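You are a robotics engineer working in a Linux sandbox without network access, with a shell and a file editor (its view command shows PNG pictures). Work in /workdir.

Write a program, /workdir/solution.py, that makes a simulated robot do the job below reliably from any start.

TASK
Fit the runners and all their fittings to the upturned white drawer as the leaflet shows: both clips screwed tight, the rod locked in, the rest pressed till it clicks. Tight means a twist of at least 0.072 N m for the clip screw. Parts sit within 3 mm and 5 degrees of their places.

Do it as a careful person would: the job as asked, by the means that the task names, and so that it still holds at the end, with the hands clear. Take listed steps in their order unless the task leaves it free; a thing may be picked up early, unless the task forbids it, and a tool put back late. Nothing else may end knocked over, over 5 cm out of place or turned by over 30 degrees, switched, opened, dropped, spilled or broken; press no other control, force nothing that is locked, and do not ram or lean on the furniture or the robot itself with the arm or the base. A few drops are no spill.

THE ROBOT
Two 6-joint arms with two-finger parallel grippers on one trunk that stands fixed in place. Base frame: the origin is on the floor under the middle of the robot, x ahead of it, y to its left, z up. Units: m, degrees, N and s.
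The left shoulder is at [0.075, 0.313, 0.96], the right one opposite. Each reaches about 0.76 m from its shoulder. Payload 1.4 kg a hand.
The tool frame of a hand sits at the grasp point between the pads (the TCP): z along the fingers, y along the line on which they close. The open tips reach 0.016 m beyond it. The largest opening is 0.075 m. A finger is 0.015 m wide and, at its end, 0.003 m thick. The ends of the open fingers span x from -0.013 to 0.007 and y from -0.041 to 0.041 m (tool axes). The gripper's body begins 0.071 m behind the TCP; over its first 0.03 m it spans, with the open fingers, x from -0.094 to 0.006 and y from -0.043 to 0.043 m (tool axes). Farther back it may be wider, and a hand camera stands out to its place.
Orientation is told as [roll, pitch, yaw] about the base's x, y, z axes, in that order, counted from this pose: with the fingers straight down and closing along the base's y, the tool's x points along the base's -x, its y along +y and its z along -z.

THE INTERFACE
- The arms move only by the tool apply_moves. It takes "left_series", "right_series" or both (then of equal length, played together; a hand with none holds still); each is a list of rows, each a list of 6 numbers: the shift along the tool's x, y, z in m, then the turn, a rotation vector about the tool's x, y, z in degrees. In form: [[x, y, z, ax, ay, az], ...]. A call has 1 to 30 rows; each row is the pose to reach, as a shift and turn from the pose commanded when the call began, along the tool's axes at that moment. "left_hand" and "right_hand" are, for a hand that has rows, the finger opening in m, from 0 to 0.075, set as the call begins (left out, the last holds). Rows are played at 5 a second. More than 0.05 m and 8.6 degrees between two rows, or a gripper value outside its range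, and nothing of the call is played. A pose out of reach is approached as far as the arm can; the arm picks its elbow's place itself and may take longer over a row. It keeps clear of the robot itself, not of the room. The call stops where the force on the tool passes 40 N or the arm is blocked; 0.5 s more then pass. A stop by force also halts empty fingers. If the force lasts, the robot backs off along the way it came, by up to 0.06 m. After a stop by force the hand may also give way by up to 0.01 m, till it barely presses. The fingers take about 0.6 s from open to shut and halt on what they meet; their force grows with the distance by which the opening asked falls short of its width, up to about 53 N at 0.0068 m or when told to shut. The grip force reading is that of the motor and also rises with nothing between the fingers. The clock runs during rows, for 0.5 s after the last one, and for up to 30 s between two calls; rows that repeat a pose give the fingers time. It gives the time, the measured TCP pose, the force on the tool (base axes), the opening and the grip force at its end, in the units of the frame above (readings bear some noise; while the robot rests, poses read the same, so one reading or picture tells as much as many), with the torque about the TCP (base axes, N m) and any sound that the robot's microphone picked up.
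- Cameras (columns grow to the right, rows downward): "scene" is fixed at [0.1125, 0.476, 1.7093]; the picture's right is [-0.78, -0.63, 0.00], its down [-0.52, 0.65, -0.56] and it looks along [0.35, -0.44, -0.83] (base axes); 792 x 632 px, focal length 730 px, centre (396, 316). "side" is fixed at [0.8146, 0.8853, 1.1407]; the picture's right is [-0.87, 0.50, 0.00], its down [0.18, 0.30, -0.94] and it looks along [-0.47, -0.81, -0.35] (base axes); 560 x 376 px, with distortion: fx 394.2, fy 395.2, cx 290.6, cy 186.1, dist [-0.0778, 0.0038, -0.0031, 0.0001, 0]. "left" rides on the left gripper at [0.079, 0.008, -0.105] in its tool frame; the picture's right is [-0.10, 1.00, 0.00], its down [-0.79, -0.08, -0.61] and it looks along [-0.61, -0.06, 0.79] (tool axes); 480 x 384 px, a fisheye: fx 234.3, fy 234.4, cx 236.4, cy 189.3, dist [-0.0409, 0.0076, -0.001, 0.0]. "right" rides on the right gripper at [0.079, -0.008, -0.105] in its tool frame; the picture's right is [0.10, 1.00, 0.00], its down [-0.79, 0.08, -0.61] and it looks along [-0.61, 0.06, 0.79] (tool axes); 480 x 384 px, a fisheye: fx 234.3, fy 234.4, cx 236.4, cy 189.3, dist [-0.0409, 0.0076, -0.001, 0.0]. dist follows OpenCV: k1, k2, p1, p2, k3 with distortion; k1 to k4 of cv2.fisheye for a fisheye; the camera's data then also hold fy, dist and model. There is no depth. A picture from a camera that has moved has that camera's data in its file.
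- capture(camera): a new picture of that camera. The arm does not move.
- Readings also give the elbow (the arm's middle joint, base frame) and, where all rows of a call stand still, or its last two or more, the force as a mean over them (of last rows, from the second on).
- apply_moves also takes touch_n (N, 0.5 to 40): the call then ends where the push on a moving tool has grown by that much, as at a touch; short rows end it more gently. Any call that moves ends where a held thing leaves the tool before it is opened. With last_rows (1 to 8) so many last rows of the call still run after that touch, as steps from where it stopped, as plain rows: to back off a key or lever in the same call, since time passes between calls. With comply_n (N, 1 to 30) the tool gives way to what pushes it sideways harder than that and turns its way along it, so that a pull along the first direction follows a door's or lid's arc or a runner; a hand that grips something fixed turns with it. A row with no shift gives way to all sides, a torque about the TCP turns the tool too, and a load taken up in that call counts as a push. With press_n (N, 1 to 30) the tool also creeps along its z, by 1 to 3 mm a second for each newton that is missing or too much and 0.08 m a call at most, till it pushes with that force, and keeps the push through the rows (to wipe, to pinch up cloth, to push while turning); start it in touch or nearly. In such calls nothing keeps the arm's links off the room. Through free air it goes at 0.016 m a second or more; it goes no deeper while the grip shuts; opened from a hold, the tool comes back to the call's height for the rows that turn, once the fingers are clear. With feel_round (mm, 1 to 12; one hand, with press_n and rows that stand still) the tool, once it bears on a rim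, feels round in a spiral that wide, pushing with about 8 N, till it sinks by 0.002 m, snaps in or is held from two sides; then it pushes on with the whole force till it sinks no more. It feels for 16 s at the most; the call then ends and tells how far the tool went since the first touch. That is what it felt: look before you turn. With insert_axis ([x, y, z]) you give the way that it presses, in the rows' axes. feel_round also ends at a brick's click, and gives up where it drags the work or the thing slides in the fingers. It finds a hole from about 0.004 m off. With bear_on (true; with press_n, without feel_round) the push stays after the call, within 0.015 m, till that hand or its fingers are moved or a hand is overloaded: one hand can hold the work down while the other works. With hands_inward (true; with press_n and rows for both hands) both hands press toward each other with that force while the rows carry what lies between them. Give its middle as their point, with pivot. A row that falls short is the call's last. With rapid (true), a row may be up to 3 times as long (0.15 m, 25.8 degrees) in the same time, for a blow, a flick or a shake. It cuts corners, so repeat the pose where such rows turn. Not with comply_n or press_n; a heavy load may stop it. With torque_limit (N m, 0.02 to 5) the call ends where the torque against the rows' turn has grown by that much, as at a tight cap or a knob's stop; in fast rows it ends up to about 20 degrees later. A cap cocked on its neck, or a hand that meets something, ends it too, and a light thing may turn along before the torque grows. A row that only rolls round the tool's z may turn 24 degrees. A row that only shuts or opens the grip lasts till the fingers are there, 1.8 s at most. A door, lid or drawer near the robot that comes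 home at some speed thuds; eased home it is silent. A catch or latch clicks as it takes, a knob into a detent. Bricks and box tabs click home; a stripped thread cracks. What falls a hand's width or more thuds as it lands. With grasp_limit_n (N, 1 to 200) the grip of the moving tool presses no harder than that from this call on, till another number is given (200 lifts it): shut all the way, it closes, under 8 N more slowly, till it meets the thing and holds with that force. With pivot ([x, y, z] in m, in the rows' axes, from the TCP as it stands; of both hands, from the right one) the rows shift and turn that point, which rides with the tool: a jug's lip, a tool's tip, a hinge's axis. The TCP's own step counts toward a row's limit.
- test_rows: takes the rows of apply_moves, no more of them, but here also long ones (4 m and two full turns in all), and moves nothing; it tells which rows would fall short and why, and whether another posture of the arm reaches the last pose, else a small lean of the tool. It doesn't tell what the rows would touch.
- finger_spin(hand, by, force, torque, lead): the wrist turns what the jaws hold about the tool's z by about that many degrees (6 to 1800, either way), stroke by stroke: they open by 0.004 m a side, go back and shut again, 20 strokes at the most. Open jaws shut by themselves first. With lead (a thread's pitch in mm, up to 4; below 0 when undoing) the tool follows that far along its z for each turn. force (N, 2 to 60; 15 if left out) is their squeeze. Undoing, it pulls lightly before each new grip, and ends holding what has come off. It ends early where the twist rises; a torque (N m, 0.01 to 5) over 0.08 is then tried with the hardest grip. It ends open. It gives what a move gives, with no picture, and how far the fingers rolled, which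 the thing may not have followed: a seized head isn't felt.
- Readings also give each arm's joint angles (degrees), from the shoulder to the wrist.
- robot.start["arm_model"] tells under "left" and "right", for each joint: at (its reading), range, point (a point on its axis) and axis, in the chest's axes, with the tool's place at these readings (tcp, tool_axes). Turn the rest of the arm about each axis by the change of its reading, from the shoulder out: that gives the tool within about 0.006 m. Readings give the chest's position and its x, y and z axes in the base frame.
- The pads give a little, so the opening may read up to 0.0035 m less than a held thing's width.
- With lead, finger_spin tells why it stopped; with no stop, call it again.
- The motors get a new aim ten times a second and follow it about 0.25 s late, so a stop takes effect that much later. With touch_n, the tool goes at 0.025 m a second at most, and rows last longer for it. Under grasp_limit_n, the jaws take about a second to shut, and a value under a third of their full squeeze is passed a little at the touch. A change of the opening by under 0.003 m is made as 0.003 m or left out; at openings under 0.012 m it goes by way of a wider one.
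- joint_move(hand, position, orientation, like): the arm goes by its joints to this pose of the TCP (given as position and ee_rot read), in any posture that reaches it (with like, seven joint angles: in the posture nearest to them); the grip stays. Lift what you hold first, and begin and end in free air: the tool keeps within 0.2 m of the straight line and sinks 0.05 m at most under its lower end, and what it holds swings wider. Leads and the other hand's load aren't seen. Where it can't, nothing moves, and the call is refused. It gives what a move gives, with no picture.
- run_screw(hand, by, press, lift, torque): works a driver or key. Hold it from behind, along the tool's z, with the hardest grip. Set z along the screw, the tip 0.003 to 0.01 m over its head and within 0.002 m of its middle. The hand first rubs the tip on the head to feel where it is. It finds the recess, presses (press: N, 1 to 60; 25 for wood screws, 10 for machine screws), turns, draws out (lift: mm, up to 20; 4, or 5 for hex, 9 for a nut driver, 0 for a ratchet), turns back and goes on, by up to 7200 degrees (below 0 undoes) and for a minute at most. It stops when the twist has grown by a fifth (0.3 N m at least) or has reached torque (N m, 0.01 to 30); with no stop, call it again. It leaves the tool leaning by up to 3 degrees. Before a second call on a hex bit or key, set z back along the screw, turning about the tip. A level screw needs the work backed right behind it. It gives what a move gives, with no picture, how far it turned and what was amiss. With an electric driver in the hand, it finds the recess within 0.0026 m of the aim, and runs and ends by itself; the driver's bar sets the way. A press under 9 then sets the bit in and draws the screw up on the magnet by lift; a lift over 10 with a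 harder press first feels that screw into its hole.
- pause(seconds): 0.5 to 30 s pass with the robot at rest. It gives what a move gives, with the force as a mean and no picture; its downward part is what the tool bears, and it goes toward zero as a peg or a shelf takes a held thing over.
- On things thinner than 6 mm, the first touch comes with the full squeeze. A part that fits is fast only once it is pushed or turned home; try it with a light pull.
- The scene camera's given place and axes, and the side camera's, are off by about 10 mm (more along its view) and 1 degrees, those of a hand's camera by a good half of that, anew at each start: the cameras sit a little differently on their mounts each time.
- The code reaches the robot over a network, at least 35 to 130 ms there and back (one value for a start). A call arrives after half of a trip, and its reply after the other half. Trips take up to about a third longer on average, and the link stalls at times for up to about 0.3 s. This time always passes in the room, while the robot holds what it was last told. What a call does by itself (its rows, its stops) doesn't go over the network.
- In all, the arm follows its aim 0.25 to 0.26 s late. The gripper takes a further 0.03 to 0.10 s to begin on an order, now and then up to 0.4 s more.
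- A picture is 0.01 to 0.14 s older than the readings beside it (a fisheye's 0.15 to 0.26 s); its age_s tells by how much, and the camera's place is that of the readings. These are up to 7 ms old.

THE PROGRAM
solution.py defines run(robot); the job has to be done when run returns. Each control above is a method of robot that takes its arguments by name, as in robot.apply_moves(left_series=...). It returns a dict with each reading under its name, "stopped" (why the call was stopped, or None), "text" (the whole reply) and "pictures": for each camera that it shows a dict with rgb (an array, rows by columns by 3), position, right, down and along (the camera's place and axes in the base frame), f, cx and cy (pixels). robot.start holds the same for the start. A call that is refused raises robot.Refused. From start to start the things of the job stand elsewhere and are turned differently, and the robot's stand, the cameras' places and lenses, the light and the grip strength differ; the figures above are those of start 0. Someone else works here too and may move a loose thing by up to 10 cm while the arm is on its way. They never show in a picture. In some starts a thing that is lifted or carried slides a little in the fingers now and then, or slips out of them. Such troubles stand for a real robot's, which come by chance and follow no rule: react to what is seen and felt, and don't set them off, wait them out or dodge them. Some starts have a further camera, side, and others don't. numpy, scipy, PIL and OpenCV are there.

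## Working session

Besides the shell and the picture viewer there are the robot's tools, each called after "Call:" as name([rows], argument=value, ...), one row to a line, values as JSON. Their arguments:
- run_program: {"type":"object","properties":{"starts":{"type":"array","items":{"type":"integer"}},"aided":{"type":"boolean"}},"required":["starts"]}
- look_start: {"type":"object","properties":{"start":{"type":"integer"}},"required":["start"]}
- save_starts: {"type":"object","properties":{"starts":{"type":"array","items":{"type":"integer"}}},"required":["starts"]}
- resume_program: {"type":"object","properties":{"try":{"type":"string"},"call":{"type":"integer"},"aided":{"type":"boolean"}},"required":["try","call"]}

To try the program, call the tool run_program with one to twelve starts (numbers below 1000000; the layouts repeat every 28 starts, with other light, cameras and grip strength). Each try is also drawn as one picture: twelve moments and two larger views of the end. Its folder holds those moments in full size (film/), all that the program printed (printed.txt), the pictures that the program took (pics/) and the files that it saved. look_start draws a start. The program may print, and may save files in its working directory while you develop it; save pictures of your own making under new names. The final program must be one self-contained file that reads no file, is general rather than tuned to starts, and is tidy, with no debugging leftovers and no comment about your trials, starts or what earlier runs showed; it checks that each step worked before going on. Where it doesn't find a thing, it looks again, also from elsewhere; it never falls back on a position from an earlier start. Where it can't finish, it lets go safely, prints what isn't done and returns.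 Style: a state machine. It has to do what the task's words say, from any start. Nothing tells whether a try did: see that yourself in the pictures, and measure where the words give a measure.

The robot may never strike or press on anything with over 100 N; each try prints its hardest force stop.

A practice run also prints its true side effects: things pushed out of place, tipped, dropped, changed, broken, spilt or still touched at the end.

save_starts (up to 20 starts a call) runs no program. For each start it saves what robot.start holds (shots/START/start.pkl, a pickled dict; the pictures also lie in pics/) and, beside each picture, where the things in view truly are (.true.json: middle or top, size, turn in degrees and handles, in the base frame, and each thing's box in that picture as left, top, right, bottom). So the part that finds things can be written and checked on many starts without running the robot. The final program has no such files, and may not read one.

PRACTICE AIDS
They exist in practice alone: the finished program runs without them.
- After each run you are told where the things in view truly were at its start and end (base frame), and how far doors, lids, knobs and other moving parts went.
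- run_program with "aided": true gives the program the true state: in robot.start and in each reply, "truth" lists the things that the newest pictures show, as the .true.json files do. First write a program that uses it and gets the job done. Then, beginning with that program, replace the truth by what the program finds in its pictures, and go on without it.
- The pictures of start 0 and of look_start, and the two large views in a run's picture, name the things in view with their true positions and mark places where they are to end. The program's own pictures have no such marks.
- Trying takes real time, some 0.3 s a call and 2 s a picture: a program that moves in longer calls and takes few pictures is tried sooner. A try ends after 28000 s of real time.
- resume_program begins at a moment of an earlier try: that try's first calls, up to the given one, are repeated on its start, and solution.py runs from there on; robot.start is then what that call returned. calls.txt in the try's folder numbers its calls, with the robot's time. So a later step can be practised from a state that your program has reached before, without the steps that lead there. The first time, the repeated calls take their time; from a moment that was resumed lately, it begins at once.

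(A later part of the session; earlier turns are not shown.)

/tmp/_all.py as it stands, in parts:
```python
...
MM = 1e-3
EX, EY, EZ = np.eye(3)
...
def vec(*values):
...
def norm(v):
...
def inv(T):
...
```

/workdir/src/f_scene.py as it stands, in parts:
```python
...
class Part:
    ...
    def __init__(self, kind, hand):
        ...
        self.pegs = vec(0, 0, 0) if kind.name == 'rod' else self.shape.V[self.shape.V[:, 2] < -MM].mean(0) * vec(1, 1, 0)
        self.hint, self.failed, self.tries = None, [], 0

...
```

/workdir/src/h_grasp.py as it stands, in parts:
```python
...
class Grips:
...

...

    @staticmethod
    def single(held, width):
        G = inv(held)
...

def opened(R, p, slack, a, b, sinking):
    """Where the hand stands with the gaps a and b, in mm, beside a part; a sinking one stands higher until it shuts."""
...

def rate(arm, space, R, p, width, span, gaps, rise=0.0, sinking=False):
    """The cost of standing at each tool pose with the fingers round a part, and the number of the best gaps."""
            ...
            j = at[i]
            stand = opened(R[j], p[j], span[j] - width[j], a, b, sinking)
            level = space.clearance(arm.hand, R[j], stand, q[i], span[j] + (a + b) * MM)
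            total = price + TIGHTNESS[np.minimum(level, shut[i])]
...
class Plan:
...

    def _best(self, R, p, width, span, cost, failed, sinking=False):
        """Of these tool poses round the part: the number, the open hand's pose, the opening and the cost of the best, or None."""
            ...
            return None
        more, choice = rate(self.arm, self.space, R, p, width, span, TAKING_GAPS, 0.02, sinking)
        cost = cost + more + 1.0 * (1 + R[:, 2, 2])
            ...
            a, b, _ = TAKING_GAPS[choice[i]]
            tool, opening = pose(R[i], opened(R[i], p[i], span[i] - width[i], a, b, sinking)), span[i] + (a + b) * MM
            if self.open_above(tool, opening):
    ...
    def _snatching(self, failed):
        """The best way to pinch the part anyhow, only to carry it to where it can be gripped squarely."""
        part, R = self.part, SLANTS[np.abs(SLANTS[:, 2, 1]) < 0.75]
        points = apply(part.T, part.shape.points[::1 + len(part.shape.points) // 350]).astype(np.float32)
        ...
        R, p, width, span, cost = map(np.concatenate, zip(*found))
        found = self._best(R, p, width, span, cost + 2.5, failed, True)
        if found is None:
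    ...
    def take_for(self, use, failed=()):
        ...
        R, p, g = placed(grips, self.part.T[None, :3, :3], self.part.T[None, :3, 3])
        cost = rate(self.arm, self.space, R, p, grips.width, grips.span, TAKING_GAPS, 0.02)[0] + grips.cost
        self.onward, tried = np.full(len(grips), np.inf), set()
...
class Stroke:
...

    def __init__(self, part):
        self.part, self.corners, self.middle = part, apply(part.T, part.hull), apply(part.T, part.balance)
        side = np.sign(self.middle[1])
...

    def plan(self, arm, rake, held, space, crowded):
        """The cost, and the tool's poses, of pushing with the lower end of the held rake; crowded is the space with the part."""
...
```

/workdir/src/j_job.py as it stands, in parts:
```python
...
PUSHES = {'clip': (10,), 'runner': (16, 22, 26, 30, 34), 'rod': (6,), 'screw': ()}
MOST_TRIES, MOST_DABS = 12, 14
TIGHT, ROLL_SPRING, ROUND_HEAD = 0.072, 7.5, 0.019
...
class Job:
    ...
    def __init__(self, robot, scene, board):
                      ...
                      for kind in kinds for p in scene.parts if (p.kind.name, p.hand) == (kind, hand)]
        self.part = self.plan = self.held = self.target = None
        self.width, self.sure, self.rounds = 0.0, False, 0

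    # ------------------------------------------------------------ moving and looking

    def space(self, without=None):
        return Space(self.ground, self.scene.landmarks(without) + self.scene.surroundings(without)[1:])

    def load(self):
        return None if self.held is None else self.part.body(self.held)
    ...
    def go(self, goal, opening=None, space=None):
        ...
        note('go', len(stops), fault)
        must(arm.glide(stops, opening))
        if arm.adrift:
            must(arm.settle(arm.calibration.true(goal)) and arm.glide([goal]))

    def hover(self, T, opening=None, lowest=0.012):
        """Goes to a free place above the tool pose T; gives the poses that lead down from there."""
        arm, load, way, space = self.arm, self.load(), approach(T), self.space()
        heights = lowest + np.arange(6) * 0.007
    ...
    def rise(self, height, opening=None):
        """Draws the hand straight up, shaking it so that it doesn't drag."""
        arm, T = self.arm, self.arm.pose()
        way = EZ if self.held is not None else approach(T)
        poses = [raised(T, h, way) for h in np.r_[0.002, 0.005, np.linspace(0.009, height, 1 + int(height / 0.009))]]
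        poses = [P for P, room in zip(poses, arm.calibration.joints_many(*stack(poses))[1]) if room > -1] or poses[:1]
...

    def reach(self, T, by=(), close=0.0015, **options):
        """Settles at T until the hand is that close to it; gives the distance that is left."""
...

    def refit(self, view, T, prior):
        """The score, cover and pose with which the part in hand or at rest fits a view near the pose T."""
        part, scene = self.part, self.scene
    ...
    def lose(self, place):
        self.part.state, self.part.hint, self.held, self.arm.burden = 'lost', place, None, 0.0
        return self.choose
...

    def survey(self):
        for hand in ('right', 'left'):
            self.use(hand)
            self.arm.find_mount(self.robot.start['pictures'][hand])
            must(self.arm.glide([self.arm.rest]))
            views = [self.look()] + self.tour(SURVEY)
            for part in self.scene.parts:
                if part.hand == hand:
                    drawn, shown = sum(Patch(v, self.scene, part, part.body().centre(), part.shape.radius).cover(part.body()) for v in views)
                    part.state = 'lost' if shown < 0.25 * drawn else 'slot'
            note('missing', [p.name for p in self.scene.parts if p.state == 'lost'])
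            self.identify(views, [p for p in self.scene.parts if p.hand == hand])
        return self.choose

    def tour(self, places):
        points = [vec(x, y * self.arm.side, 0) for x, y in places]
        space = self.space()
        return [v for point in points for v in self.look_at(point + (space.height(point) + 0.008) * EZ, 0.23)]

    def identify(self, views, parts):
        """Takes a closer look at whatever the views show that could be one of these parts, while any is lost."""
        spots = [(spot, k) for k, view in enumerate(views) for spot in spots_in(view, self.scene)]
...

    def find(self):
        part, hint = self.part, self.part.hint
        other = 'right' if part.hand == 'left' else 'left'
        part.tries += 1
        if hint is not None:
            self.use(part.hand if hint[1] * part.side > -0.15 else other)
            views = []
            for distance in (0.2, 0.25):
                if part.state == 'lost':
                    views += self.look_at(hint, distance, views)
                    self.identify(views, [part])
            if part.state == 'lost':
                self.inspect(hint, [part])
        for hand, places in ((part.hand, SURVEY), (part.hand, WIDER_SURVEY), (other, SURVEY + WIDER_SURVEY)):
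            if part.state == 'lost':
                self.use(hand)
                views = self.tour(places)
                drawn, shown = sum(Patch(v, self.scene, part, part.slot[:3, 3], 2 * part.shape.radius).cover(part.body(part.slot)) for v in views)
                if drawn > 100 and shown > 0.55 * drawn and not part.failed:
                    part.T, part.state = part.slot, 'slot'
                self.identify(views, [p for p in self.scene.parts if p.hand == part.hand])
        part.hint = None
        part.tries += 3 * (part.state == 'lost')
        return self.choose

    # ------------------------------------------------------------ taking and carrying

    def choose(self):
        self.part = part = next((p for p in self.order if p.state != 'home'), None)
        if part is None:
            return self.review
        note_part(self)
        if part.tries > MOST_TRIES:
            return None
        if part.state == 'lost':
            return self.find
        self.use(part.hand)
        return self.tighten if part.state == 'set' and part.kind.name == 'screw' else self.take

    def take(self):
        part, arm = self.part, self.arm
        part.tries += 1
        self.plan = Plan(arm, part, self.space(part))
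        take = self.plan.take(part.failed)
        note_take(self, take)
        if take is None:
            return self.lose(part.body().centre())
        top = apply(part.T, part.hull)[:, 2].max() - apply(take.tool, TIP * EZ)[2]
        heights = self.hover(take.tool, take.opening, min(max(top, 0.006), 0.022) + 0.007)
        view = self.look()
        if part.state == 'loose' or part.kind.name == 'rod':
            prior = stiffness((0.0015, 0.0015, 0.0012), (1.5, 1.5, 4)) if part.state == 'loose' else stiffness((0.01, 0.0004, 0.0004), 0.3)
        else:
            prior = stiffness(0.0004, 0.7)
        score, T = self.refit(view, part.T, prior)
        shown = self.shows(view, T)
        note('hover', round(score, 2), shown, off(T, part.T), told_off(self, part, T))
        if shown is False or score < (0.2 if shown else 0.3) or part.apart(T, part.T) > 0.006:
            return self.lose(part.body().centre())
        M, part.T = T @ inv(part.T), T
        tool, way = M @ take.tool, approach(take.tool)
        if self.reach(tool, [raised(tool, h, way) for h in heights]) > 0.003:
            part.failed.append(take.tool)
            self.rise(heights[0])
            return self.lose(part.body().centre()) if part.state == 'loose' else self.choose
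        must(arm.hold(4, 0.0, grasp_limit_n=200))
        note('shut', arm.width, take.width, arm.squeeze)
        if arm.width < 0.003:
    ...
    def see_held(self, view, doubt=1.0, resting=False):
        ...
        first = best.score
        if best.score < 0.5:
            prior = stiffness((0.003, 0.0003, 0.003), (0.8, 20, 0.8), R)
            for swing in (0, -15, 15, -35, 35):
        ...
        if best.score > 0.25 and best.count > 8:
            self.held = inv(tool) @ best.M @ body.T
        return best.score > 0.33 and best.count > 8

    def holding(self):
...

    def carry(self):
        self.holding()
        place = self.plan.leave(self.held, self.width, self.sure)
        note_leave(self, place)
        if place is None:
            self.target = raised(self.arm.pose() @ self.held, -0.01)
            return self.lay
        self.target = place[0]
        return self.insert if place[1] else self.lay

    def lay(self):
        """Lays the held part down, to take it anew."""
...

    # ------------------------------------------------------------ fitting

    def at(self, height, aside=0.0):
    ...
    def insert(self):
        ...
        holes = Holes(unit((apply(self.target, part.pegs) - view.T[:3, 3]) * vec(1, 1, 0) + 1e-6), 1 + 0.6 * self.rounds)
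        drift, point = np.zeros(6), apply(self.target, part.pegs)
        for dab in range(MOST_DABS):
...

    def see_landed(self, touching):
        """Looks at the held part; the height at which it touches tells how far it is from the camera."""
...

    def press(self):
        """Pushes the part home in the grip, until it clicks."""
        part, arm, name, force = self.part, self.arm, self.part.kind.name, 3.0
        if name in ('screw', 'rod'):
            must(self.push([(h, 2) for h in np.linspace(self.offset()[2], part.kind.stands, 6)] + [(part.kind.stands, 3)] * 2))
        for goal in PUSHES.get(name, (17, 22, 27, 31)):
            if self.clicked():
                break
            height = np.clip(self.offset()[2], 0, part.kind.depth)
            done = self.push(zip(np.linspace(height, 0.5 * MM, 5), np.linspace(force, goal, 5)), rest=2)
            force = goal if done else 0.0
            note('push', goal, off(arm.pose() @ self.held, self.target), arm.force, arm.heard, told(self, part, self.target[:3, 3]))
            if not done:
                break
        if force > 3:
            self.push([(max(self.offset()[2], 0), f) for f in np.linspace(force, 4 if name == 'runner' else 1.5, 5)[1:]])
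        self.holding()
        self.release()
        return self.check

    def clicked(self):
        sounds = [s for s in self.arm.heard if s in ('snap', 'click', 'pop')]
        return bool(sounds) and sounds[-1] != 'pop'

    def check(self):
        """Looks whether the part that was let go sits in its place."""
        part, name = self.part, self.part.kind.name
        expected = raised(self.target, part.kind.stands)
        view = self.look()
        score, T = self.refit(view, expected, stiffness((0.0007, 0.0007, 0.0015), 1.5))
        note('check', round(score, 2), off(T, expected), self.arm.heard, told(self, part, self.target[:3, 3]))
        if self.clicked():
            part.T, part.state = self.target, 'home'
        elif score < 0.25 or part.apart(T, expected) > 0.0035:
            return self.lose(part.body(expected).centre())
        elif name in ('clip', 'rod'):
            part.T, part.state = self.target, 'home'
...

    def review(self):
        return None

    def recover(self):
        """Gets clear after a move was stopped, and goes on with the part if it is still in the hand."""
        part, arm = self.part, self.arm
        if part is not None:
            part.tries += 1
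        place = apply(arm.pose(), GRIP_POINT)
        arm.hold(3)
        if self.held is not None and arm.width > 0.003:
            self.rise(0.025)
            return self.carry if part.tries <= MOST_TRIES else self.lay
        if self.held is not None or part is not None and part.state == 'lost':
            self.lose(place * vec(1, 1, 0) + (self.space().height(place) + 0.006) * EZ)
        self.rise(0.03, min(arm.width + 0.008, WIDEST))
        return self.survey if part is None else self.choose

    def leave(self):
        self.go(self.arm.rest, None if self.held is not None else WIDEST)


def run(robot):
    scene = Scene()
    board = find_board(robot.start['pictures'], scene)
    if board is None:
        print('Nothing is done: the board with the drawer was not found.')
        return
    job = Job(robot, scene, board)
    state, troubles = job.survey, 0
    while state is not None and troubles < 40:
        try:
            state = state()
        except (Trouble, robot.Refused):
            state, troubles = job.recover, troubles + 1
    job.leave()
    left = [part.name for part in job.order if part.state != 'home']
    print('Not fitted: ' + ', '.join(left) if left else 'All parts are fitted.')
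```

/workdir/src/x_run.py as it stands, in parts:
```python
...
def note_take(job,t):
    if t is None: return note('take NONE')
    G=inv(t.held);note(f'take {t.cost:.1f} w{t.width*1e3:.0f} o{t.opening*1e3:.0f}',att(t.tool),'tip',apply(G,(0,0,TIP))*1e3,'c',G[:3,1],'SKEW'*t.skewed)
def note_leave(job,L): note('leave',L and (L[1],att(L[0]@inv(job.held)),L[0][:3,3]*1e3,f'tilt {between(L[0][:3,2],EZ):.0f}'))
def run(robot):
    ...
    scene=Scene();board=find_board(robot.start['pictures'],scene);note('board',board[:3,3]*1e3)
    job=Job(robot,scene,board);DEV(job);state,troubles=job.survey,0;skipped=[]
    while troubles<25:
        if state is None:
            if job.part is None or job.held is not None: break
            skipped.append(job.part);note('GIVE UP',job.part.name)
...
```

```bash
cd /workdir && python - <<'E'
p='/workdir/src/h_grasp.py';s=open(p).read()
a=s.index("def opened(");b=s.index("def rate(")
s=s[:a]+s[b:]
s=s.replace("gaps, rise=0.0, sinking=False):","gaps, rise=0.0):")
s=s.replace('''            stand = opened(R[j], p[j], span[j] - width[j], a, b, sinking)
            level = space.clearance(arm.hand, R[j], stand, q[i], span[j] + (a + b) * MM)''','''            level = space.clearance(arm.hand, R[j], p[j] + R[j, :, 1] * (a - b) * MM / 2, q[i], span[j] + (a + b) * MM)''')
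s=s.replace("def _best(self, R, p, width, span, cost, failed, sinking=False):","def _best(self, R, p, width, span, cost, failed):")
s=s.replace("TAKING_GAPS, 0.02, sinking)","TAKING_GAPS, 0.02)")
s=s.replace("pose(R[i], opened(R[i], p[i], span[i] - width[i], a, b, sinking))","pose(R[i], p[i] + R[i, :, 1] * (a - b) * MM / 2)")
s=s.replace("cost + 2.5, failed, True)","cost + 2.5, failed)")
s=s.replace("SLANTS[np.abs(SLANTS[:, 2, 1]) < 0.75]","SLANTS[np.abs(SLANTS[:, 2, 1]) < 0.5]")
a=s.index("    def __init__(self, part):\n        self.part, self.corners");b=s.index("    def plan(self, arm, rake")
s=s[:a]+'''    def __init__(self, part, loose):
        """loose lists the other loose parts; those that the part would run into are noted as hindrances."""
        self.part, self.corners, self.middle = part, apply(part.T, part.hull), apply(part.T, part.balance)
        side = np.sign(self.middle[1])
        self.along_edge = (self.corners[:, 1] * side).min() < 0.434 or abs(self.middle[1]) < 0.452
        self.way = side * EY if self.along_edge else -EX
        self.back = (self.corners @ self.way).min()
        self.length, self.hindrances = (0.455 if self.along_edge else -0.06) - self.back, []
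        for other in loose:
            apart, both = other.body().centre() - self.middle, part.shape.radius + other.shape.radius
            if 0 < apart @ self.way < self.length + both + 0.02 and abs(np.cross(self.way, apart)[2]) < 0.7 * both + 0.012:
                self.hindrances.append(other)
                self.length = self.length if self.along_edge else max(apart @ self.way - both - 0.02, 0.045)

'''+s[b:]
open(p,'w').write(s)

p='/workdir/src/f_scene.py';s=open(p).read()
s=s.replace("self.hint, self.failed, self.tries = None, [], 0","self.hint, self.doubted, self.failed, self.tries, self.touched = None, None, [], 0, False")
open(p,'w').write(s)

p='/workdir/src/j_job.py';s=open(p).read()
def swap(old,new):
    global s
    assert old in s,old
    s=s.replace(old,new,1)
def between_(a,b,new):
    global s
    i=s.index(a);j=s.index(b,i);s=s[:i]+new+s[j:]
swap("MOST_TRIES, MOST_DABS = 12, 14","MOST_TRIES, MOST_DABS, MOST_STRAIN = 16, 14, 5.5\nOTHER = {'left': 'right', 'right': 'left'}")
swap('''        self.part = self.plan = self.held = self.target = None
        self.width, self.sure, self.rounds = 0.0, False, 0
''','''        self.unsurveyed = ['right', 'left']
        self.part = self.grip = self.held = self.target = self.stroke = None
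        self.width, self.seen, self.rounds, self.sure, self.pressed_before = 0.0, 0.0, 0, False, False
        for hand, arm in self.arms.items():
            arm.find_mount(robot.start['pictures'][hand])
''')
swap('''    def space(self, without=None):
        return Space(self.ground, self.scene.landmarks(without) + self.scene.surroundings(without)[1:])
''','''    def space(self, without=None):
        bodies = self.scene.landmarks(without) + self.scene.surroundings(without)[1:]
        return Space(self.ground, bodies)
''')
swap('''        must(arm.glide(stops, opening))
        if arm.adrift:''','''        if not arm.glide(stops, opening):
            arm.shunned.append(goal)
            raise Trouble
        if arm.adrift:''')
swap("arm, load, way, space = self.arm, self.load(), approach(T), self.space()","arm, load, way, space = self.arm, self.load(), self.way_up(T), self.space()")
swap('''    def hover(self''','''    def way_up(self, T):
        return approach(T) if self.held is None else EZ

    def hover(self''')
swap('''gives the poses that lead down from there."""''','''gives the heights that lead down from there."""''')
swap('''        arm, T = self.arm, self.arm.pose()
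        way = EZ if self.held is not None else approach(T)
        poses = [raised(T, h, way) for''','''        arm, T = self.arm, self.arm.pose()
        poses = [raised(T, h, self.way_up(T)) for''')
between_("    def reach(self","    def refit(self",'''    def reach(self, T, by=(), close=0.0012, **options):
        """Settles at T again and again until the fingertips are that close to it; gives the distance that is left."""
        arm, bias = self.arm, self.arm.bias
        must(arm.settle(T, by, **options))
        for turn_number in range(7):
            miss, slack = arm.miss(T), close * (1 + 0.1 * turn_number)
            if max(abs(miss[2]), norm(miss[:2])) < slack or turn_number > 2 and miss[2] > 0.006:
                break
            must(arm.settle(T) if abs(miss[2]) > slack else arm.trim(T))
        note('reach', turn_number, arm.miss(T) * 1e3, np.degrees(arm.bias) * 10)
        if norm(arm.miss(T)) > 0.004:
            arm.bias = bias
        return norm(arm.miss(T))

''')
swap('''"""The score, cover and pose with which''','''"""The score and the pose with which''')
swap("        self.part.state, self.part.hint, self.held, self.arm.burden = 'lost', place, None, 0.0","        self.part.state, self.part.hint, self.held, self.arm.burden = 'lost', place, None, 0.0")
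between_("    def survey(self):","    def tour(self",'''    def survey(self):
        """Looks over one side of the board for parts that have left their slots."""
        hand, self.part = self.unsurveyed.pop(0), None
        parts = [p for p in self.scene.parts if p.hand == hand]
        self.arm = self.arms[hand]
        must(self.arm.glide([solve(hand, raised(forward(hand, self.arm.rest), -0.09))]))
        views = [self.look()] + self.tour(SURVEY)
        for part in parts:
            drawn, shown = self.in_slot(part, views)
            part.state = 'lost' if shown < 0.25 * drawn else 'slot'
        note('missing', [p.name for p in self.scene.parts if p.state == 'lost'])
        self.identify(views, parts)
        self.go(self.arm.rest, WIDEST)
        return self.choose

    def in_slot(self, part, views):
        """In how many pixels the part should show if it were in its slot, and in how many it does."""
        body = part.body(part.slot)
        return sum((Patch(v, self.scene, part, body.centre(), part.shape.radius).cover(body) for v in views), vec(0, 0))

''')
between_("    def find(self):","    # ------------------------------------------------------------ taking",'''    def find(self):
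        """Looks for a lost part: where it was last, then all over its side, then on the other side."""
        part, hint = self.part, self.part.hint
        part.tries, part.hint = part.tries + 1, None
        if hint is not None:
            self.use('left' if hint[1] + 0.1 * self.arm.side > 0 else 'right')
            views = []
            for distance in (0.2, 0.25):
                if part.state == 'lost':
                    views += self.look_at(hint, distance, views)
                    self.search(views, [part])
            if part.state == 'lost':
                self.inspect(hint, [part])
        for hand, places in ((part.hand, SURVEY), (part.hand, WIDER_SURVEY), (OTHER[part.hand], SURVEY + WIDER_SURVEY)):
            if part.state == 'lost':
                self.use(hand)
                self.search(self.tour(places), [p for p in self.scene.parts if p.hand == part.hand])
        part.tries += 3 * (part.state == 'lost')
        return self.choose

    def search(self, views, parts):
        for part in parts:
            if part.state == 'lost' and not part.touched:
                drawn, shown = self.in_slot(part, views)
                if drawn > 50 and shown > 0.55 * drawn:
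                    part.T, part.state = part.slot, 'slot'
        self.identify(views, parts)

''')
between_("    def choose(self):","    @staticmethod\n    def squared",'''    def choose(self):
        """Picks what to do next. A runner also serves as a rake, so what it has to fetch comes before it."""
        part, self.stroke = next((p for p in self.order if p.state != 'home'), None), None
        if self.unsurveyed:
            return self.survey
        if part is None or part.tries > MOST_TRIES:
            return None
        waiting = [p for p in self.order if p.hand == part.hand and p.tries <= MOST_TRIES] if part.kind.name == 'runner' else [part]
        for self.part in waiting:
            if self.part.state == 'lost' or self.out_of_reach(self.part):
                note_part(self)
                return self.find if self.part.state == 'lost' else self.rake
        self.part = part
        note_part(self)
        return self.tighten if part.state == 'set' and part.kind.name == 'screw' else self.take

    def best_take(self, part):
        """The best way to take the part, with the hand on its side or, if that does badly, with the other."""
        space = self.space(part)
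        plan = Plan(self.arms[part.hand], part, space)
        take = plan.take(part.failed)
        if part.state == 'loose' and (take is None or take.strain > 3.5):
            take = cheapest([take, Plan(self.arms[OTHER[part.hand]], part, space, plan).take(part.failed)])
        return take

    def rakes(self, part):
        hand = 'left' if part.body().centre()[1] > 0 else 'right'
        return [p for p in self.order if p.kind.name in ('runner', 'rod') and p.hand == hand and p.state in ('slot', 'loose') and p is not part]

    def out_of_reach(self, part):
        """Whether the part lies so badly beyond the board that it is better raked."""
        x, y, z = part.body().centre()
        if part.state != 'loose' or x < 0.13 or x < 0.172 and abs(y) < 0.43 or not self.rakes(part):
            return False
        take = self.best_take(part)
        return take is None or take.strain + 1.5 * len(part.failed) > MOST_STRAIN

    def take(self):
        self.part.tries += 1
        self.grip = self.best_take(self.part)
        note_take(self, self.grip)
        return self.grasp if self.grip else self.lose(self.part.body().centre())

    def confirm(self, view):
        """The part's pose from a close view, or None if it isn't where it was; a pose that was found twice is trusted."""
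        part = self.part
        if part.state == 'loose':
            prior = stiffness((0.0015, 0.0015, 0.0012), (1.5, 1.5, 4))
        else:
            prior = stiffness((0.01, 0.0004, 0.0004), 0.3) if part.kind.name == 'rod' else stiffness(0.0004, 0.7)
        score, T = self.refit(view, part.T, prior)
        shown = self.shows(view, T)
        note('hover', round(score, 2), shown, off(T, part.T), told_off(self, part, T))
        if score > 0.25 and shown is not False and part.apart(T, part.T) < 0.006:
            return T
        if part.state != 'loose' and shown is not False or part.doubted is not None and part.apart(part.doubted, part.T) < 0.004:
            return part.T
        part.doubted = part.T
        return None

    def grasp(self):
        part, take = self.part, self.grip
        self.use(take.plan.arm.hand)
        arm, top = self.arm, apply(part.T, part.hull)[:, 2].max() - apply(take.tool, TIP * EZ)[2]
        heights = self.hover(take.tool, take.opening, min(max(top, 0.006), 0.022) + 0.007)
        T = self.confirm(self.look())
        if T is None:
            return self.lose(part.body().centre())
        M, part.T, part.doubted = T @ inv(part.T), T, None
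        tool = M @ take.tool
        reached = self.reach(tool, [raised(tool, h, approach(tool)) for h in heights]) < 0.003
        if reached:
            must(arm.hold(4, 0.0, grasp_limit_n=200))
            note('shut', arm.width, take.width, arm.squeeze)
        if not reached or arm.width < 0.003:
            part.failed.append(take.tool)
            must(arm.hold(3, take.opening))
            self.rise(heights[0])
            return self.choose if part.state == 'set' or part.state == 'slot' and not reached else self.lose(part.body().centre())
        fitting = -0.0042 < arm.width - take.width < 0.001
        fixed, self.pressed_before = part.state != 'loose' and fitting, part.state == 'set'
        part.state, part.touched, self.held, self.width = 'held', True, take.held, max(arm.width + MM, take.width * fitting)
        view = self.look()
        self.held, self.seen = self.squared(inv(view.tool) @ M @ take.lying, take.held), 0.0 if fixed else 1.0
        self.sure = (self.see_held(view, 1.0 + take.rough, True) or fixed) and not take.rough
        part.failed += [] if self.sure or take.rough else [take.tool]
        arm.burden, arm.burden_at, arm.heard, self.rounds = part.kind.weight, apply(self.held, part.balance), [], 0
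        if self.pressed_before:
            self.target = part.nearest(part.seat, view.tool @ self.held)
            return self.press
        self.rise(0.024 if part.kind.name in ('screw', 'rod') else 0.016)
        return self.sweep if self.stroke else self.carry

''')
swap("        if best.score < 0.5:\n","        if best.score < min(0.75 * self.seen, 0.5):\n")
swap('''            self.held = inv(tool) @ best.M @ body.T
''','''            self.held = inv(tool) @ best.M @ body.T
        self.seen = max(best.score, 0.35)
''')
between_("    def carry(self):","    def lay(self):",'''    def carry(self):
        self.holding()
        home = self.sure and self.stroke is None and self.part.tries <= MOST_TRIES
        self.target, home = self.grip.plan.leave(self.held, self.width, home)
        note_leave(self, (self.target, home))
        return self.insert if home else self.lay

''')
swap('''    # ------------------------------------------------------------ fitting
''','''    # ------------------------------------------------------------ raking

    def rake(self):
        """Plans to push the part nearer with a runner or the rod; a part that lies in its way is pushed first."""
        part, rake = self.part, self.rakes(self.part)[0]
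        part.tries += 1
        loose = [p for p in self.scene.parts if p.state == 'loose' and p is not rake]
        stroke = Stroke(part, loose)
        while stroke.along_edge and stroke.hindrances:
            stroke = Stroke(stroke.hindrances[0], loose)
        arm, rake.state, state = self.arms[rake.hand], 'held', rake.state
        spaces, rake.state = (self.space(stroke.part), self.space()), state
        self.grip = Plan(arm, rake, spaces[1]).take_for(lambda held: stroke.plan(arm, rake, held, *spaces)[0], rake.failed)
        note('rake', stroke.part.name, stroke.middle * 1e3, stroke.way, stroke.length)
        note_take(self, self.grip)
        if self.grip is None:
            return self.take if self.is_due(part) else self.lose(part.body().centre())
        self.part, self.stroke, self.target = rake, stroke, rake.slot if state == 'slot' and rake.kind.name == 'runner' else None
        return self.grasp

    def is_due(self, part):
        return part is next(p for p in self.order if p.state != 'home')

    def sweep(self):
        """Pushes the part along with the held rake's lower end, and goes on to put the rake back."""
        arm, stroke, part = self.arm, self.stroke, self.stroke.part
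        self.holding()
        self.see_held(self.look())
        cost, poses = stroke.plan(arm, self.part, self.held, self.space(part), self.space())
        note('sweep', round(cost, 1), len(poses), poses and att(poses[0]))
        if poses:
            start = shifted(poses[0], 0.006 * EX * stroke.along_edge)
            heights = self.hover(start, lowest=0.03)
            self.reach(raised(start, heights[0]), close=0.002)
            part.state, part.failed = 'lost', []
            part.hint = stroke.middle + (poses[-1] - poses[0])[:3, 3] - 0.009 * stroke.way
            way = [raised(start, h) for h in heights] + [start] + [raised(T, -0.002) for T in poses[:1] + poses + poses[-2:-4:-1]]
            must(arm.play(arm.through(way)))
            note('swept', arm.miss(poses[-3]) * 1e3, arm.force, told(self, part, part.hint))
            self.rise(0.045)
        return self.carry if self.target is None else self.insert

    # ------------------------------------------------------------ fitting
''')
between_("        drift, point = np.zeros(6)","    def see_landed",'''        drift, point = np.zeros(3), apply(self.target, part.pegs)
        for dab in range(MOST_DABS):
            aside = holes.likeliest() - drift
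            swing = nudge(np.r_[0, 0, 0, 0, 0, (0, 1, 0, -1)[dab % 4] * (dab > 5) * 0.0007 / part.shape.radius], point)
            way = [self.at(depth + 0.003 + h, aside + entry * min(h / 0.005, 1)) for h in heights]
            must(arm.land(swing @ self.at(depth, aside), point + aside, 2.5, way))
            if self.offset()[2] < depth - 0.0011 and norm(self.offset()[:2]) < 0.004:
                must(self.push([(self.offset()[2] - h * MM, f) for h, f in ((0.5, 3), (1, 4), (1.5, 4))], self.offset() * vec(1, 1, 0)))
            self.holding()
            offset = self.offset()
            note('dab', aside * 1e3, off(arm.pose() @ self.held, self.target), told(self, part, self.target[:3, 3]))
            if offset[2] < depth - 0.0026 and norm(offset[:2]) < 0.004:
                return self.press
            touching = abs(offset[2] - depth) < 0.0026
            if touching:
                heights, drift = (), drift + 0.35 * (np.clip(offset - aside, -0.002, 0.002) * vec(1, 1, 0) - drift)
                holes.rule_out(offset)
            else:
                heights = (0.009, 0.009, 0.006, 0.003)
                self.rise(0.012)
            if dab % 4 == 1 or not touching:
                self.see_landed(touching)
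        return self.withdraw

    def withdraw(self):
        """Lifts the held part off its seat for a new attempt; after two, the part is laid down and taken anew."""
        self.rise(0.02)
        self.rounds += 1
        self.sure, self.pressed_before = self.rounds < 2, False
        return self.carry

''')
between_("    def press(self):","    def clicked(self):",'''    def press(self):
        """Pushes the part home in the grip until it clicks; it is let go only if it sits in its holes."""
        part, arm, name, force = self.part, self.arm, self.part.kind.name, 3.0
        if name in ('screw', 'rod'):
            must(self.push([(h, 2) for h in np.linspace(self.offset()[2], part.kind.stands, 6)] + [(part.kind.stands, 3)] * 2))
        for goal in (6,) if self.stroke else PUSHES.get(name, (17, 22, 27, 31)):
            if self.clicked():
                break
            height = np.clip(self.offset()[2], 0, part.kind.depth)
            done = self.push(zip(np.linspace(height, 0.5 * MM, 5), np.linspace(force, goal, 5)), rest=2)
            force = goal if done else 0.0
            note('push', goal, off(arm.pose() @ self.held, self.target), arm.force, arm.heard, told(self, part, self.target[:3, 3]))
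            if not done:
                break
        if force > 3:
            self.push([(max(self.offset()[2], 0), f) for f in np.linspace(force, 4 if name == 'runner' else 1.5, 5)[1:]])
        self.holding()
        if not self.clicked():
            self.see_held(self.look())
            if norm(self.offset() - part.kind.stands * EZ) > 0.0045 or self.pressed_before and not self.is_fast():
                return self.withdraw
        self.release()
        return self.check

    def is_fast(self):
        """Tries the held part with a light pull; one that stays counts as having clicked."""
        height = self.offset()[2]
        self.push([(height + 0.002, -force) for force in (1, 3, 4.5, 4.5)])
        fast = self.offset()[2] < height + 0.0035
        note('pull', fast, self.offset() * 1e3, self.arm.heard)
        if fast:
            self.push([(height, 0)] * 2)
            self.arm.heard.append('click')
        return fast

''')
swap('''        elif name in ('clip', 'rod'):''','''        elif self.stroke:
            part.T, part.state = part.slot, 'slot'
        elif name in ('clip', 'rod'):''')
swap('''        if self.clicked():
            part.T, part.state = self.target, 'home\'''','''        if self.clicked() and not self.stroke:
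            part.T, part.state = self.target, 'home\'''')
swap("elif score < 0.25 or part.apart(T, expected) > 0.0035:","elif score < (0.12 if name == 'screw' else 0.25) or part.apart(T, expected) > 0.0035:")
swap('''        part.tries += 1
        poses = self.strokes''','''        part.tries += 1
        poses = self.strokes''')
swap('''        part, arm = self.part, self.arm
        part.tries += 1
        poses = self.strokes''','''        self.use(self.part.hand)
        part, arm = self.part, self.arm
        part.tries += 1
        poses = self.strokes''')
i=s.index("    def review(self):")
s=s[:i]+'''    def recover(self):
        """Gets clear after a move was stopped, and goes on with the part if it is still in the hand."""
        part, arm = self.part, self.arm
        place = apply(arm.pose(), GRIP_POINT)
        arm.hold(3)
        if part is not None:
            part.tries += 1
        if self.held is not None and arm.width > 0.003:
            self.rise(0.025)
            return self.carry
        if self.held is not None:
            self.lose(place * vec(1, 1, 0) + (self.space().height(place) + 0.006) * EZ)
        elif self.grip is not None and part is self.grip.plan.part:
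            part.failed.append(self.grip.tool)
        self.rise(0.03, min(arm.width + 0.008, WIDEST))
        return self.choose

    def finish(self):
        """Lays down what the hand still holds and takes the hand away."""
        if self.held is not None:
            self.sure = False
            self.carry()()
        self.go(self.arm.rest, WIDEST)


def run(robot):
    scene = Scene()
    board = find_board(robot.start['pictures'], scene)
    if board is None:
        print('Nothing is done: the board with the drawer was not found.')
        return
    job = Job(robot, scene, board)
    state, troubles = job.choose, 0
    while state is not None and troubles < 40:
        try:
            state = state()
        except (Trouble, robot.Refused):
            state, troubles = job.recover, troubles + 1
    job.finish()
    left = [part.name for part in job.order if part.state != 'home']
    print('Not fitted: ' + ', '.join(left) if left else 'All parts are fitted.')
'''
open(p,'w').write(s)

p='/workdir/src/x_run.py';s=open(p).read()
s=s.replace("note(f'take {t.cost:.1f} w","note(f'take {t.plan.arm.hand[0].upper()} {t.strain:.1f}/{t.cost:.1f} w").replace("'SKEW'*t.skewed","'ROUGH'*t.rough")
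s=s.replace("state,troubles=job.survey,0","state,troubles=job.choose,0").replace("job.leave()","job.finish()")
s=s.replace('''            if job.part is None or job.held is not None: break
''','''            job.part=next((p for p in job.order if p.state!='home'),None)
            if job.part is None or job.held is not None: break
''')
open(p,'w').write(s)
E
cat > tools/t_all.py <<'E'
"""Plans takes (both arms) for the loose parts of all layouts.  usage: t_all.py half"""
import sys;sys.path.insert(0,'/workdir/tools');from t_far import *
for far in (False,True):
  for s,arm,p,q,t in cases(int(sys.argv[1]),far):
    out=[];t0=time.time();other=FakeArm('left' if arm.hand=='right' else 'right',inv(arm.calibration.base))
    for yaw in (0,50,90,200):
        sp=lay_out(p,q,t['tilt'],yaw);pl=Plan(arm,p,sp);k=pl.take()
        if k is None or k.strain>3.5: k=cheapest([k,Plan(other,p,sp,pl).take()])
        out.append('-' if k is None else f"{'O'*(k.plan.arm is other)}{'S'*k.rough}{k.strain:.0f}/{k.cost:.0f}")
    D=norm((arm.calibration.base[:3,3]+shoulder(arm.hand)-q*MM)[:2]);print(s,p.name,q[:2].round(),f"t{t['tilt']} D{D*1e3:.0f}",*out,flush=True)
E
export OMP_NUM_THREADS=1; (timeout 570 python tools/t_all.py 0 > v/r0.txt 2>&1 &); timeout 570 python tools/t_all.py 1 > v/r1.txt 2>&1; sleep 5; cat v/r0.txt v/r1.txt | grep -E -e " -( |$)|O|/(1[6-9]|[2-9][0-9])| S?([4-9]|1[0-9])/|rror" | cut -c1-110; wc -l v/r0.txt v/r1.txt
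```

```text
2 right buffer [186. -95.] t91 D609 - - - -
4 right buffer [-146. -445.] t145 D299 1/18 1/19 1/18 1/19
8 left wheel [-50. 442.] t38 D461 4/5 2/2 1/2 6/8
8 left buffer [ 26. 444.] t50 D535 4/13 2/12 4/7 S3/13
8 right buffer [-129. -443.] t91 D397 1/10 S3/13 1/9 4/13
10 right wheel [-188. -144.] t90 D224 OS9/19 OS6/16 OS8/18 3/11
10 right buffer [ -65. -445.] t91 D389 1/10 S3/13 1/9 4/13
12 left buffer [-184.  435.] t91 D260 1/10 1/10 3/11 O5/6
14 left screw [-185.  330.] t82 D158 - - - -
14 left wheel [-183.  383.] t53 D201 4/5 4/13 3/12 3/12
16 left wheel [-143.  443.] t90 D202 0/9 7/9 1/4 1/10
16 right buffer [-193. -359.] t91 D230 3/12 S3/14 3/12 4/4
18 right wheel [  10. -439.] t46 D465 5/5 1/2 1/2 7/9
20 left screw [ 39. 486.] t82 D373 3/13 3/13 2/12 4/8
22 left wheel [ 35. 445.] t90 D386 0/9 5/8 1/4 0/9
22 left buffer [-187.  322.] t91 D162 - - - -
22 left bearing [194.  66.] t90 D615 - S7/17 S9/19 7/15
22 right wheel [-185. -267.] t38 D161 - S8/16 - -
22 right buffer [-187. -307.] t91 D172 - - - -
24 left buffer [-75. 458.] t91 D416 4/7 5/7 1/3 3/4
24 right lever [-191. -352.] t90 D253 0/15 1/11 5/16 3/15
24 right buffer [-187. -386.] t145 D261 4/14 5/15 4/14 5/15
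26 left wheel [-89. 438.] t47 D394 4/5 2/2 1/2 6/7
0 left lever [197. 185.] t90 D643 S6/22 S6/21 - S6/22
0 left buffer [188. 348.] t91 D639 - - - -
0 left bearing [198.  95.] t90 D658 - - - -
0 right buffer [ 193. -338.] t91 D636 S5/15 S5/15 S8/18 S5/16
6 right wheel [ 188. -174.] t0 D641 S10/19 S9/18 S10/19 S10/19
6 right buffer [ 207. -308.] t91 D650 S4/14 S4/14 S3/14 3/6
8 left lock [192. 259.] t25 D687 - - - -
12 left lock [189. 276.] t43 D647 2/5 S4/15 2/11 S5/16
18 left buffer [189. 389.] t91 D644 - - - -
1 left buffer [-187.  274.] t91 D272 2/12 S3/13 3/11 4/5
3 left wheel [-67. 439.] t38 D377 4/5 2/2 1/2 4/4
3 right buffer [ -89. -445.] t180 D439 1/16 1/16 1/16 1/16
5 right wheel [-184. -367.] t42 D211 2/9 7/7 S5/13 3/10
9 left lever [197. 256.] t167 D490 -0/18 0/18 2/20 -0/18
9 left wheel [-165.  440.] t38 D217 7/8 3/10 5/6 4/5
9 right buffer [ -53. -447.] t91 D265 1/11 S3/14 1/11 4/13
11 left buffer [-190.  201.] t91 D203 - 10/20 - 7/16
11 right buffer [ 192. -377.] t180 D585 2/17 3/18 2/17 3/18
13 right lever [ -78. -446.] t90 D422 0/14 0/14 0/14 S3/18
15 left wheel [-75. 446.] t90 D254 0/9 7/9 1/5 1/9
15 left runner [208. 367.] t90 D504 S3/34 S3/34 S3/34 S3/34
15 right buffer [  21. -442.] t91 D351 1/11 S3/14 1/10 4/13
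17 right lever [ 189. -281.] t167 D590 0/18 S3/21 S4/22 0/17
21 left wheel [-157.  438.] t59 D344 4/5 2/2 1/2 4/4
21 left bearing [-19. 449.] t90 D481 -0/14 1/15 -0/16 -0/14
21 right lever [-137. -440.] t90 D411 0/16 0/16 0/16 S3/20
23 right buffer [-188. -115.] t91 D337 S4/14 S3/14 O2/12 2/5
25 right wheel [-184. -332.] t44 D209 2/9 7/7 S5/14 3/10
27 right lever [ -16. -441.] t90 D344 0/14 0/14 0/14 S3/18
27 right wheel [ 190. -220.] t90 D545 0/9 S3/13 0/9 4/11
27 right buffer [-190. -257.] t91 D172 - - - -
1 left lever [189. 196.] t90 D654 - - - -
1 right lever [ 184. -308.] t90 D631 S10/25 - - S7/23
1 right buffer [ 187. -152.] t91 D635 - - - S10/20
3 left clip [181. 160.] t36 D674 - - - -
3 left buffer [189. 337.] t91 D637 S9/20 S9/19 S8/18 -
3 right damper [ 189. -389.] t90 D664 - - - -
7 left bearing [195. 182.] t90 D712 - - - -
13 left damper [189.  73.] t90 D696 - - - -
21 left buffer [186. 193.] t91 D700 - - - -
23 left lever [192. 327.] t90 D638 S10/25 S15/31 - S8/23
23 right wheel [ 185. -243.] t38 D635 2/3 S6/14 S5/13 S4/12
  59 v/r0.txt
  60 v/r1.txt
 119 total
```

```bash
cd /workdir && cat tools/loose.py | head -20; python - <<'E'
import pickle
LL=pickle.load(open('/workdir/v/loose.pkl','rb'))
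for s in (10,11,14,22,27):
    for k,q,t in LL[s][1]:
        if q[0]<-170: print(s,k,q.round(1),{a:b for a,b in t.items() if a not in('name','box','centre')})
E
cat src/x_probe.py | cut -c1-260; ls runs | tr '\n' ' ' | cut -c1-900
```

```text
import sys;sys.path.insert(0,'/workdir/tools');from dev import *
load('a_base','b_shapes','c_vision','d_models','e_arm','f_scene')
NAMES={'clip':'locking clip','screw':'clip screw','wheel':'height wheel','lever':'release lever','runner':'runner','damper':'soft close damper','buffer':'end buffer','bearing':'rod bearing','rod':'pinion rod','lock':'rod lock'}
def things(s):
    L=[]
    for f in glob.glob(f'/workdir/shots/{s}/pics/*.true.json'):
        for t in json.load(open(f))['things']:
            if not any(t['name']==u['name'] and norm(vec(*t['centre'])-u['centre'])<0.003 for u in L): L.append(t)
    return L
def loose(s):
    L=things(s);r=[t for t in L if t['name']=='right runner'][0]['centre'];c=vec(r[0],r[1]+0.212,0.72);out=[]
    for t in L:
        k=[k for k,n in NAMES.items() if n in t['name']]
        if not k: continue
        p=(vec(*t['centre'])-c)*1e3
        if abs(p[0])>170 or abs(p[1])>425: out.append((k[0],p,t))
    return c,out
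if __name__=='__main__':
    for s in range(28):
        c,L=loose(s)
10 wheel [-188. -144.   11.] {'size': [0.022, 0.022, 0.017], 'yaw': -72.0, 'tilt': 90, 'foot_top_z': [0.718, 0.744]}
11 buffer [-190.  201.    8.] {'size': [0.016, 0.016, 0.021], 'yaw': -131.0, 'tilt': 91, 'foot_top_z': [0.72, 0.736]}
14 screw [-185.  330.    3.] {'size': [0.009, 0.009, 0.022], 'yaw': -107.0, 'tilt': 82, 'foot_top_z': [0.716, 0.73]}
14 wheel [-183.  383.   10.] {'size': [0.022, 0.022, 0.017], 'yaw': 167.0, 'tilt': 53, 'foot_top_z': [0.713, 0.746]}
22 buffer [-187.  322.    8.] {'size': [0.016, 0.016, 0.021], 'yaw': -117.0, 'tilt': 91, 'foot_top_z': [0.72, 0.736]}
22 wheel [-185. -267.    8.] {'size': [0.022, 0.022, 0.017], 'yaw': -17.0, 'tilt': 38, 'foot_top_z': [0.713, 0.743]}
22 buffer [-187. -307.    8.] {'size': [0.016, 0.016, 0.021], 'yaw': 15.0, 'tilt': 91, 'foot_top_z': [0.72, 0.736]}
27 buffer [-190. -257.    8.] {'size': [0.016, 0.016, 0.021], 'yaw': -9.0, 'tilt': 91, 'foot_top_z': [0.72, 0.736]}

def run(robot):
    rng=np.random.default_rng(START);h='left';a=Arm(robot,h,np.eye(4));a.glide([a.rest]);out=[]
    q0=solve(h,pose(DOWN,(0.36,0.3,0.9)));a.glide([q0])
    while len(out)<260:
        R=VIEW_ATTITUDES[rng.integers(len(VIEW_ATTITUDES))];p=vec(rng.uniform(0.05,0.33),rng.uniform(-0.05,0.62),rng.uniform(0.72,0.95))
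        q=solve(h,pose(R,p))
        if room_of(q[None])[0]<3 or abs(q[5])>1.7: continue
        path=np.linspace(q0,q,31)[1:]
        r=robot.test_rows(left_series=rows_of(a.command,[forward(h,x) for x in path]))
        out.append((path,r['text']))
    pickle.dump(out,open('probe.pkl','wb'))
003_start15 004_start0 005_start15 005_start20 006_start20 007_start16 008_start10 009_start10 010_start10 010_start16 011_start16 012_start1 012_start2 012_start3 012_start4 012_start5 012_start6 012_start7 013_start10 013_start38 014_start10 014_start122 014_start150 014_start38 014_start66 014_start94 015_start196 015_start197 015_start198 015_start199 015_start200 015_start201 015_start202 015_start203 015_start204 015_start205 015_start206 015_start207 016_start196 017_start53 017_start55 017_start66 017_start83 018_start53 018_start55 018_start66 018_start83 019_start55 020_start66 021_start66 022_start53 022_start66 023_start53 024_start1 024_start30 024_start33 024_start4 025_start1 025_start30 025_start33 026_start1 026_start30 
```

```bash
cd /workdir && cat > tools/t_crop.py <<'E'
import json,sys,numpy as np
from PIL import Image
out=[]
for s in (10,11,14,22,27):
    for cam in ('left','right','scene'):
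        try: L=json.load(open(f'shots/{s}/pics/000_{cam}.true.json'))['things']
        except FileNotFoundError: continue
        r=[t for t in json.load(open(f'shots/{s}/pics/000_scene.true.json'))['things'] if 'runner' in t['name']][0]['centre'][0]
        for t in L:
            if t['centre'][0]-r<-0.178 and t['centre'][2]<0.74 and 'box' in t:
                b=t['box'];c=((b[0]+b[2])//2,(b[1]+b[3])//2);print(len(out),s,cam,t['name'])
                out.append(Image.open(f'shots/{s}/pics/000_{cam}.png').crop((c[0]-32,c[1]-32,c[0]+32,c[1]+32)).resize((192,192),Image.LANCZOS))
W=Image.new('RGB',(192*5,192*((len(out)+4)//5)))
for i,o in enumerate(out): W.paste(o,(i%5*192,i//5*192))
W.save('v/a.png')
E
python tools/t_crop.py; python - <<'E'
import pickle,collections,re
D=pickle.load(open('/workdir/runs/016_start196/probe.pkl','rb'))
print(len(D));c=collections.Counter(re.sub(r'[-\d.]+','N',t)[:150] for p,t in D)
for k,v in c.most_common(4): print(v,k)
print([t for p,t in D if 'body' in t][0][:700])
E
```

```text
0 10 left height wheel
1 10 right height wheel
2 11 left end buffer
3 11 right end buffer
4 11 scene end buffer
5 14 left clip screw
6 14 left height wheel
7 14 right clip screw
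8 14 right height wheel
9 14 scene clip screw
10 14 scene height wheel
11 22 left end buffer
12 22 left height wheel
13 22 left end buffer
14 22 right end buffer
15 22 right height wheel
16 22 right end buffer
17 22 scene end buffer
18 22 scene height wheel
19 22 scene end buffer
20 27 left end buffer
21 27 right end buffer
260
150 every row is in reach
12 left hand would fall short: row N, N, N, N, N, N, N, N, N (row N: the arm would meet the robot's body; short by N m and N degrees; no clear posture re
11 left hand would fall short: row N, N, N, N, N, N, N, N (row N: the arm would meet the robot's body; short by N m and N degrees; no clear posture reach
10 left hand would fall short: row N, N, N, N, N, N (row N: the arm would meet the robot's body; short by N m and N degrees; no clear posture reaches the
left hand would fall short: row 28, 29, 30 (row 28: the arm would meet the robot's body; short by 0.006 m and 4.0 degrees; no clear posture reaches the last pose from here)
```

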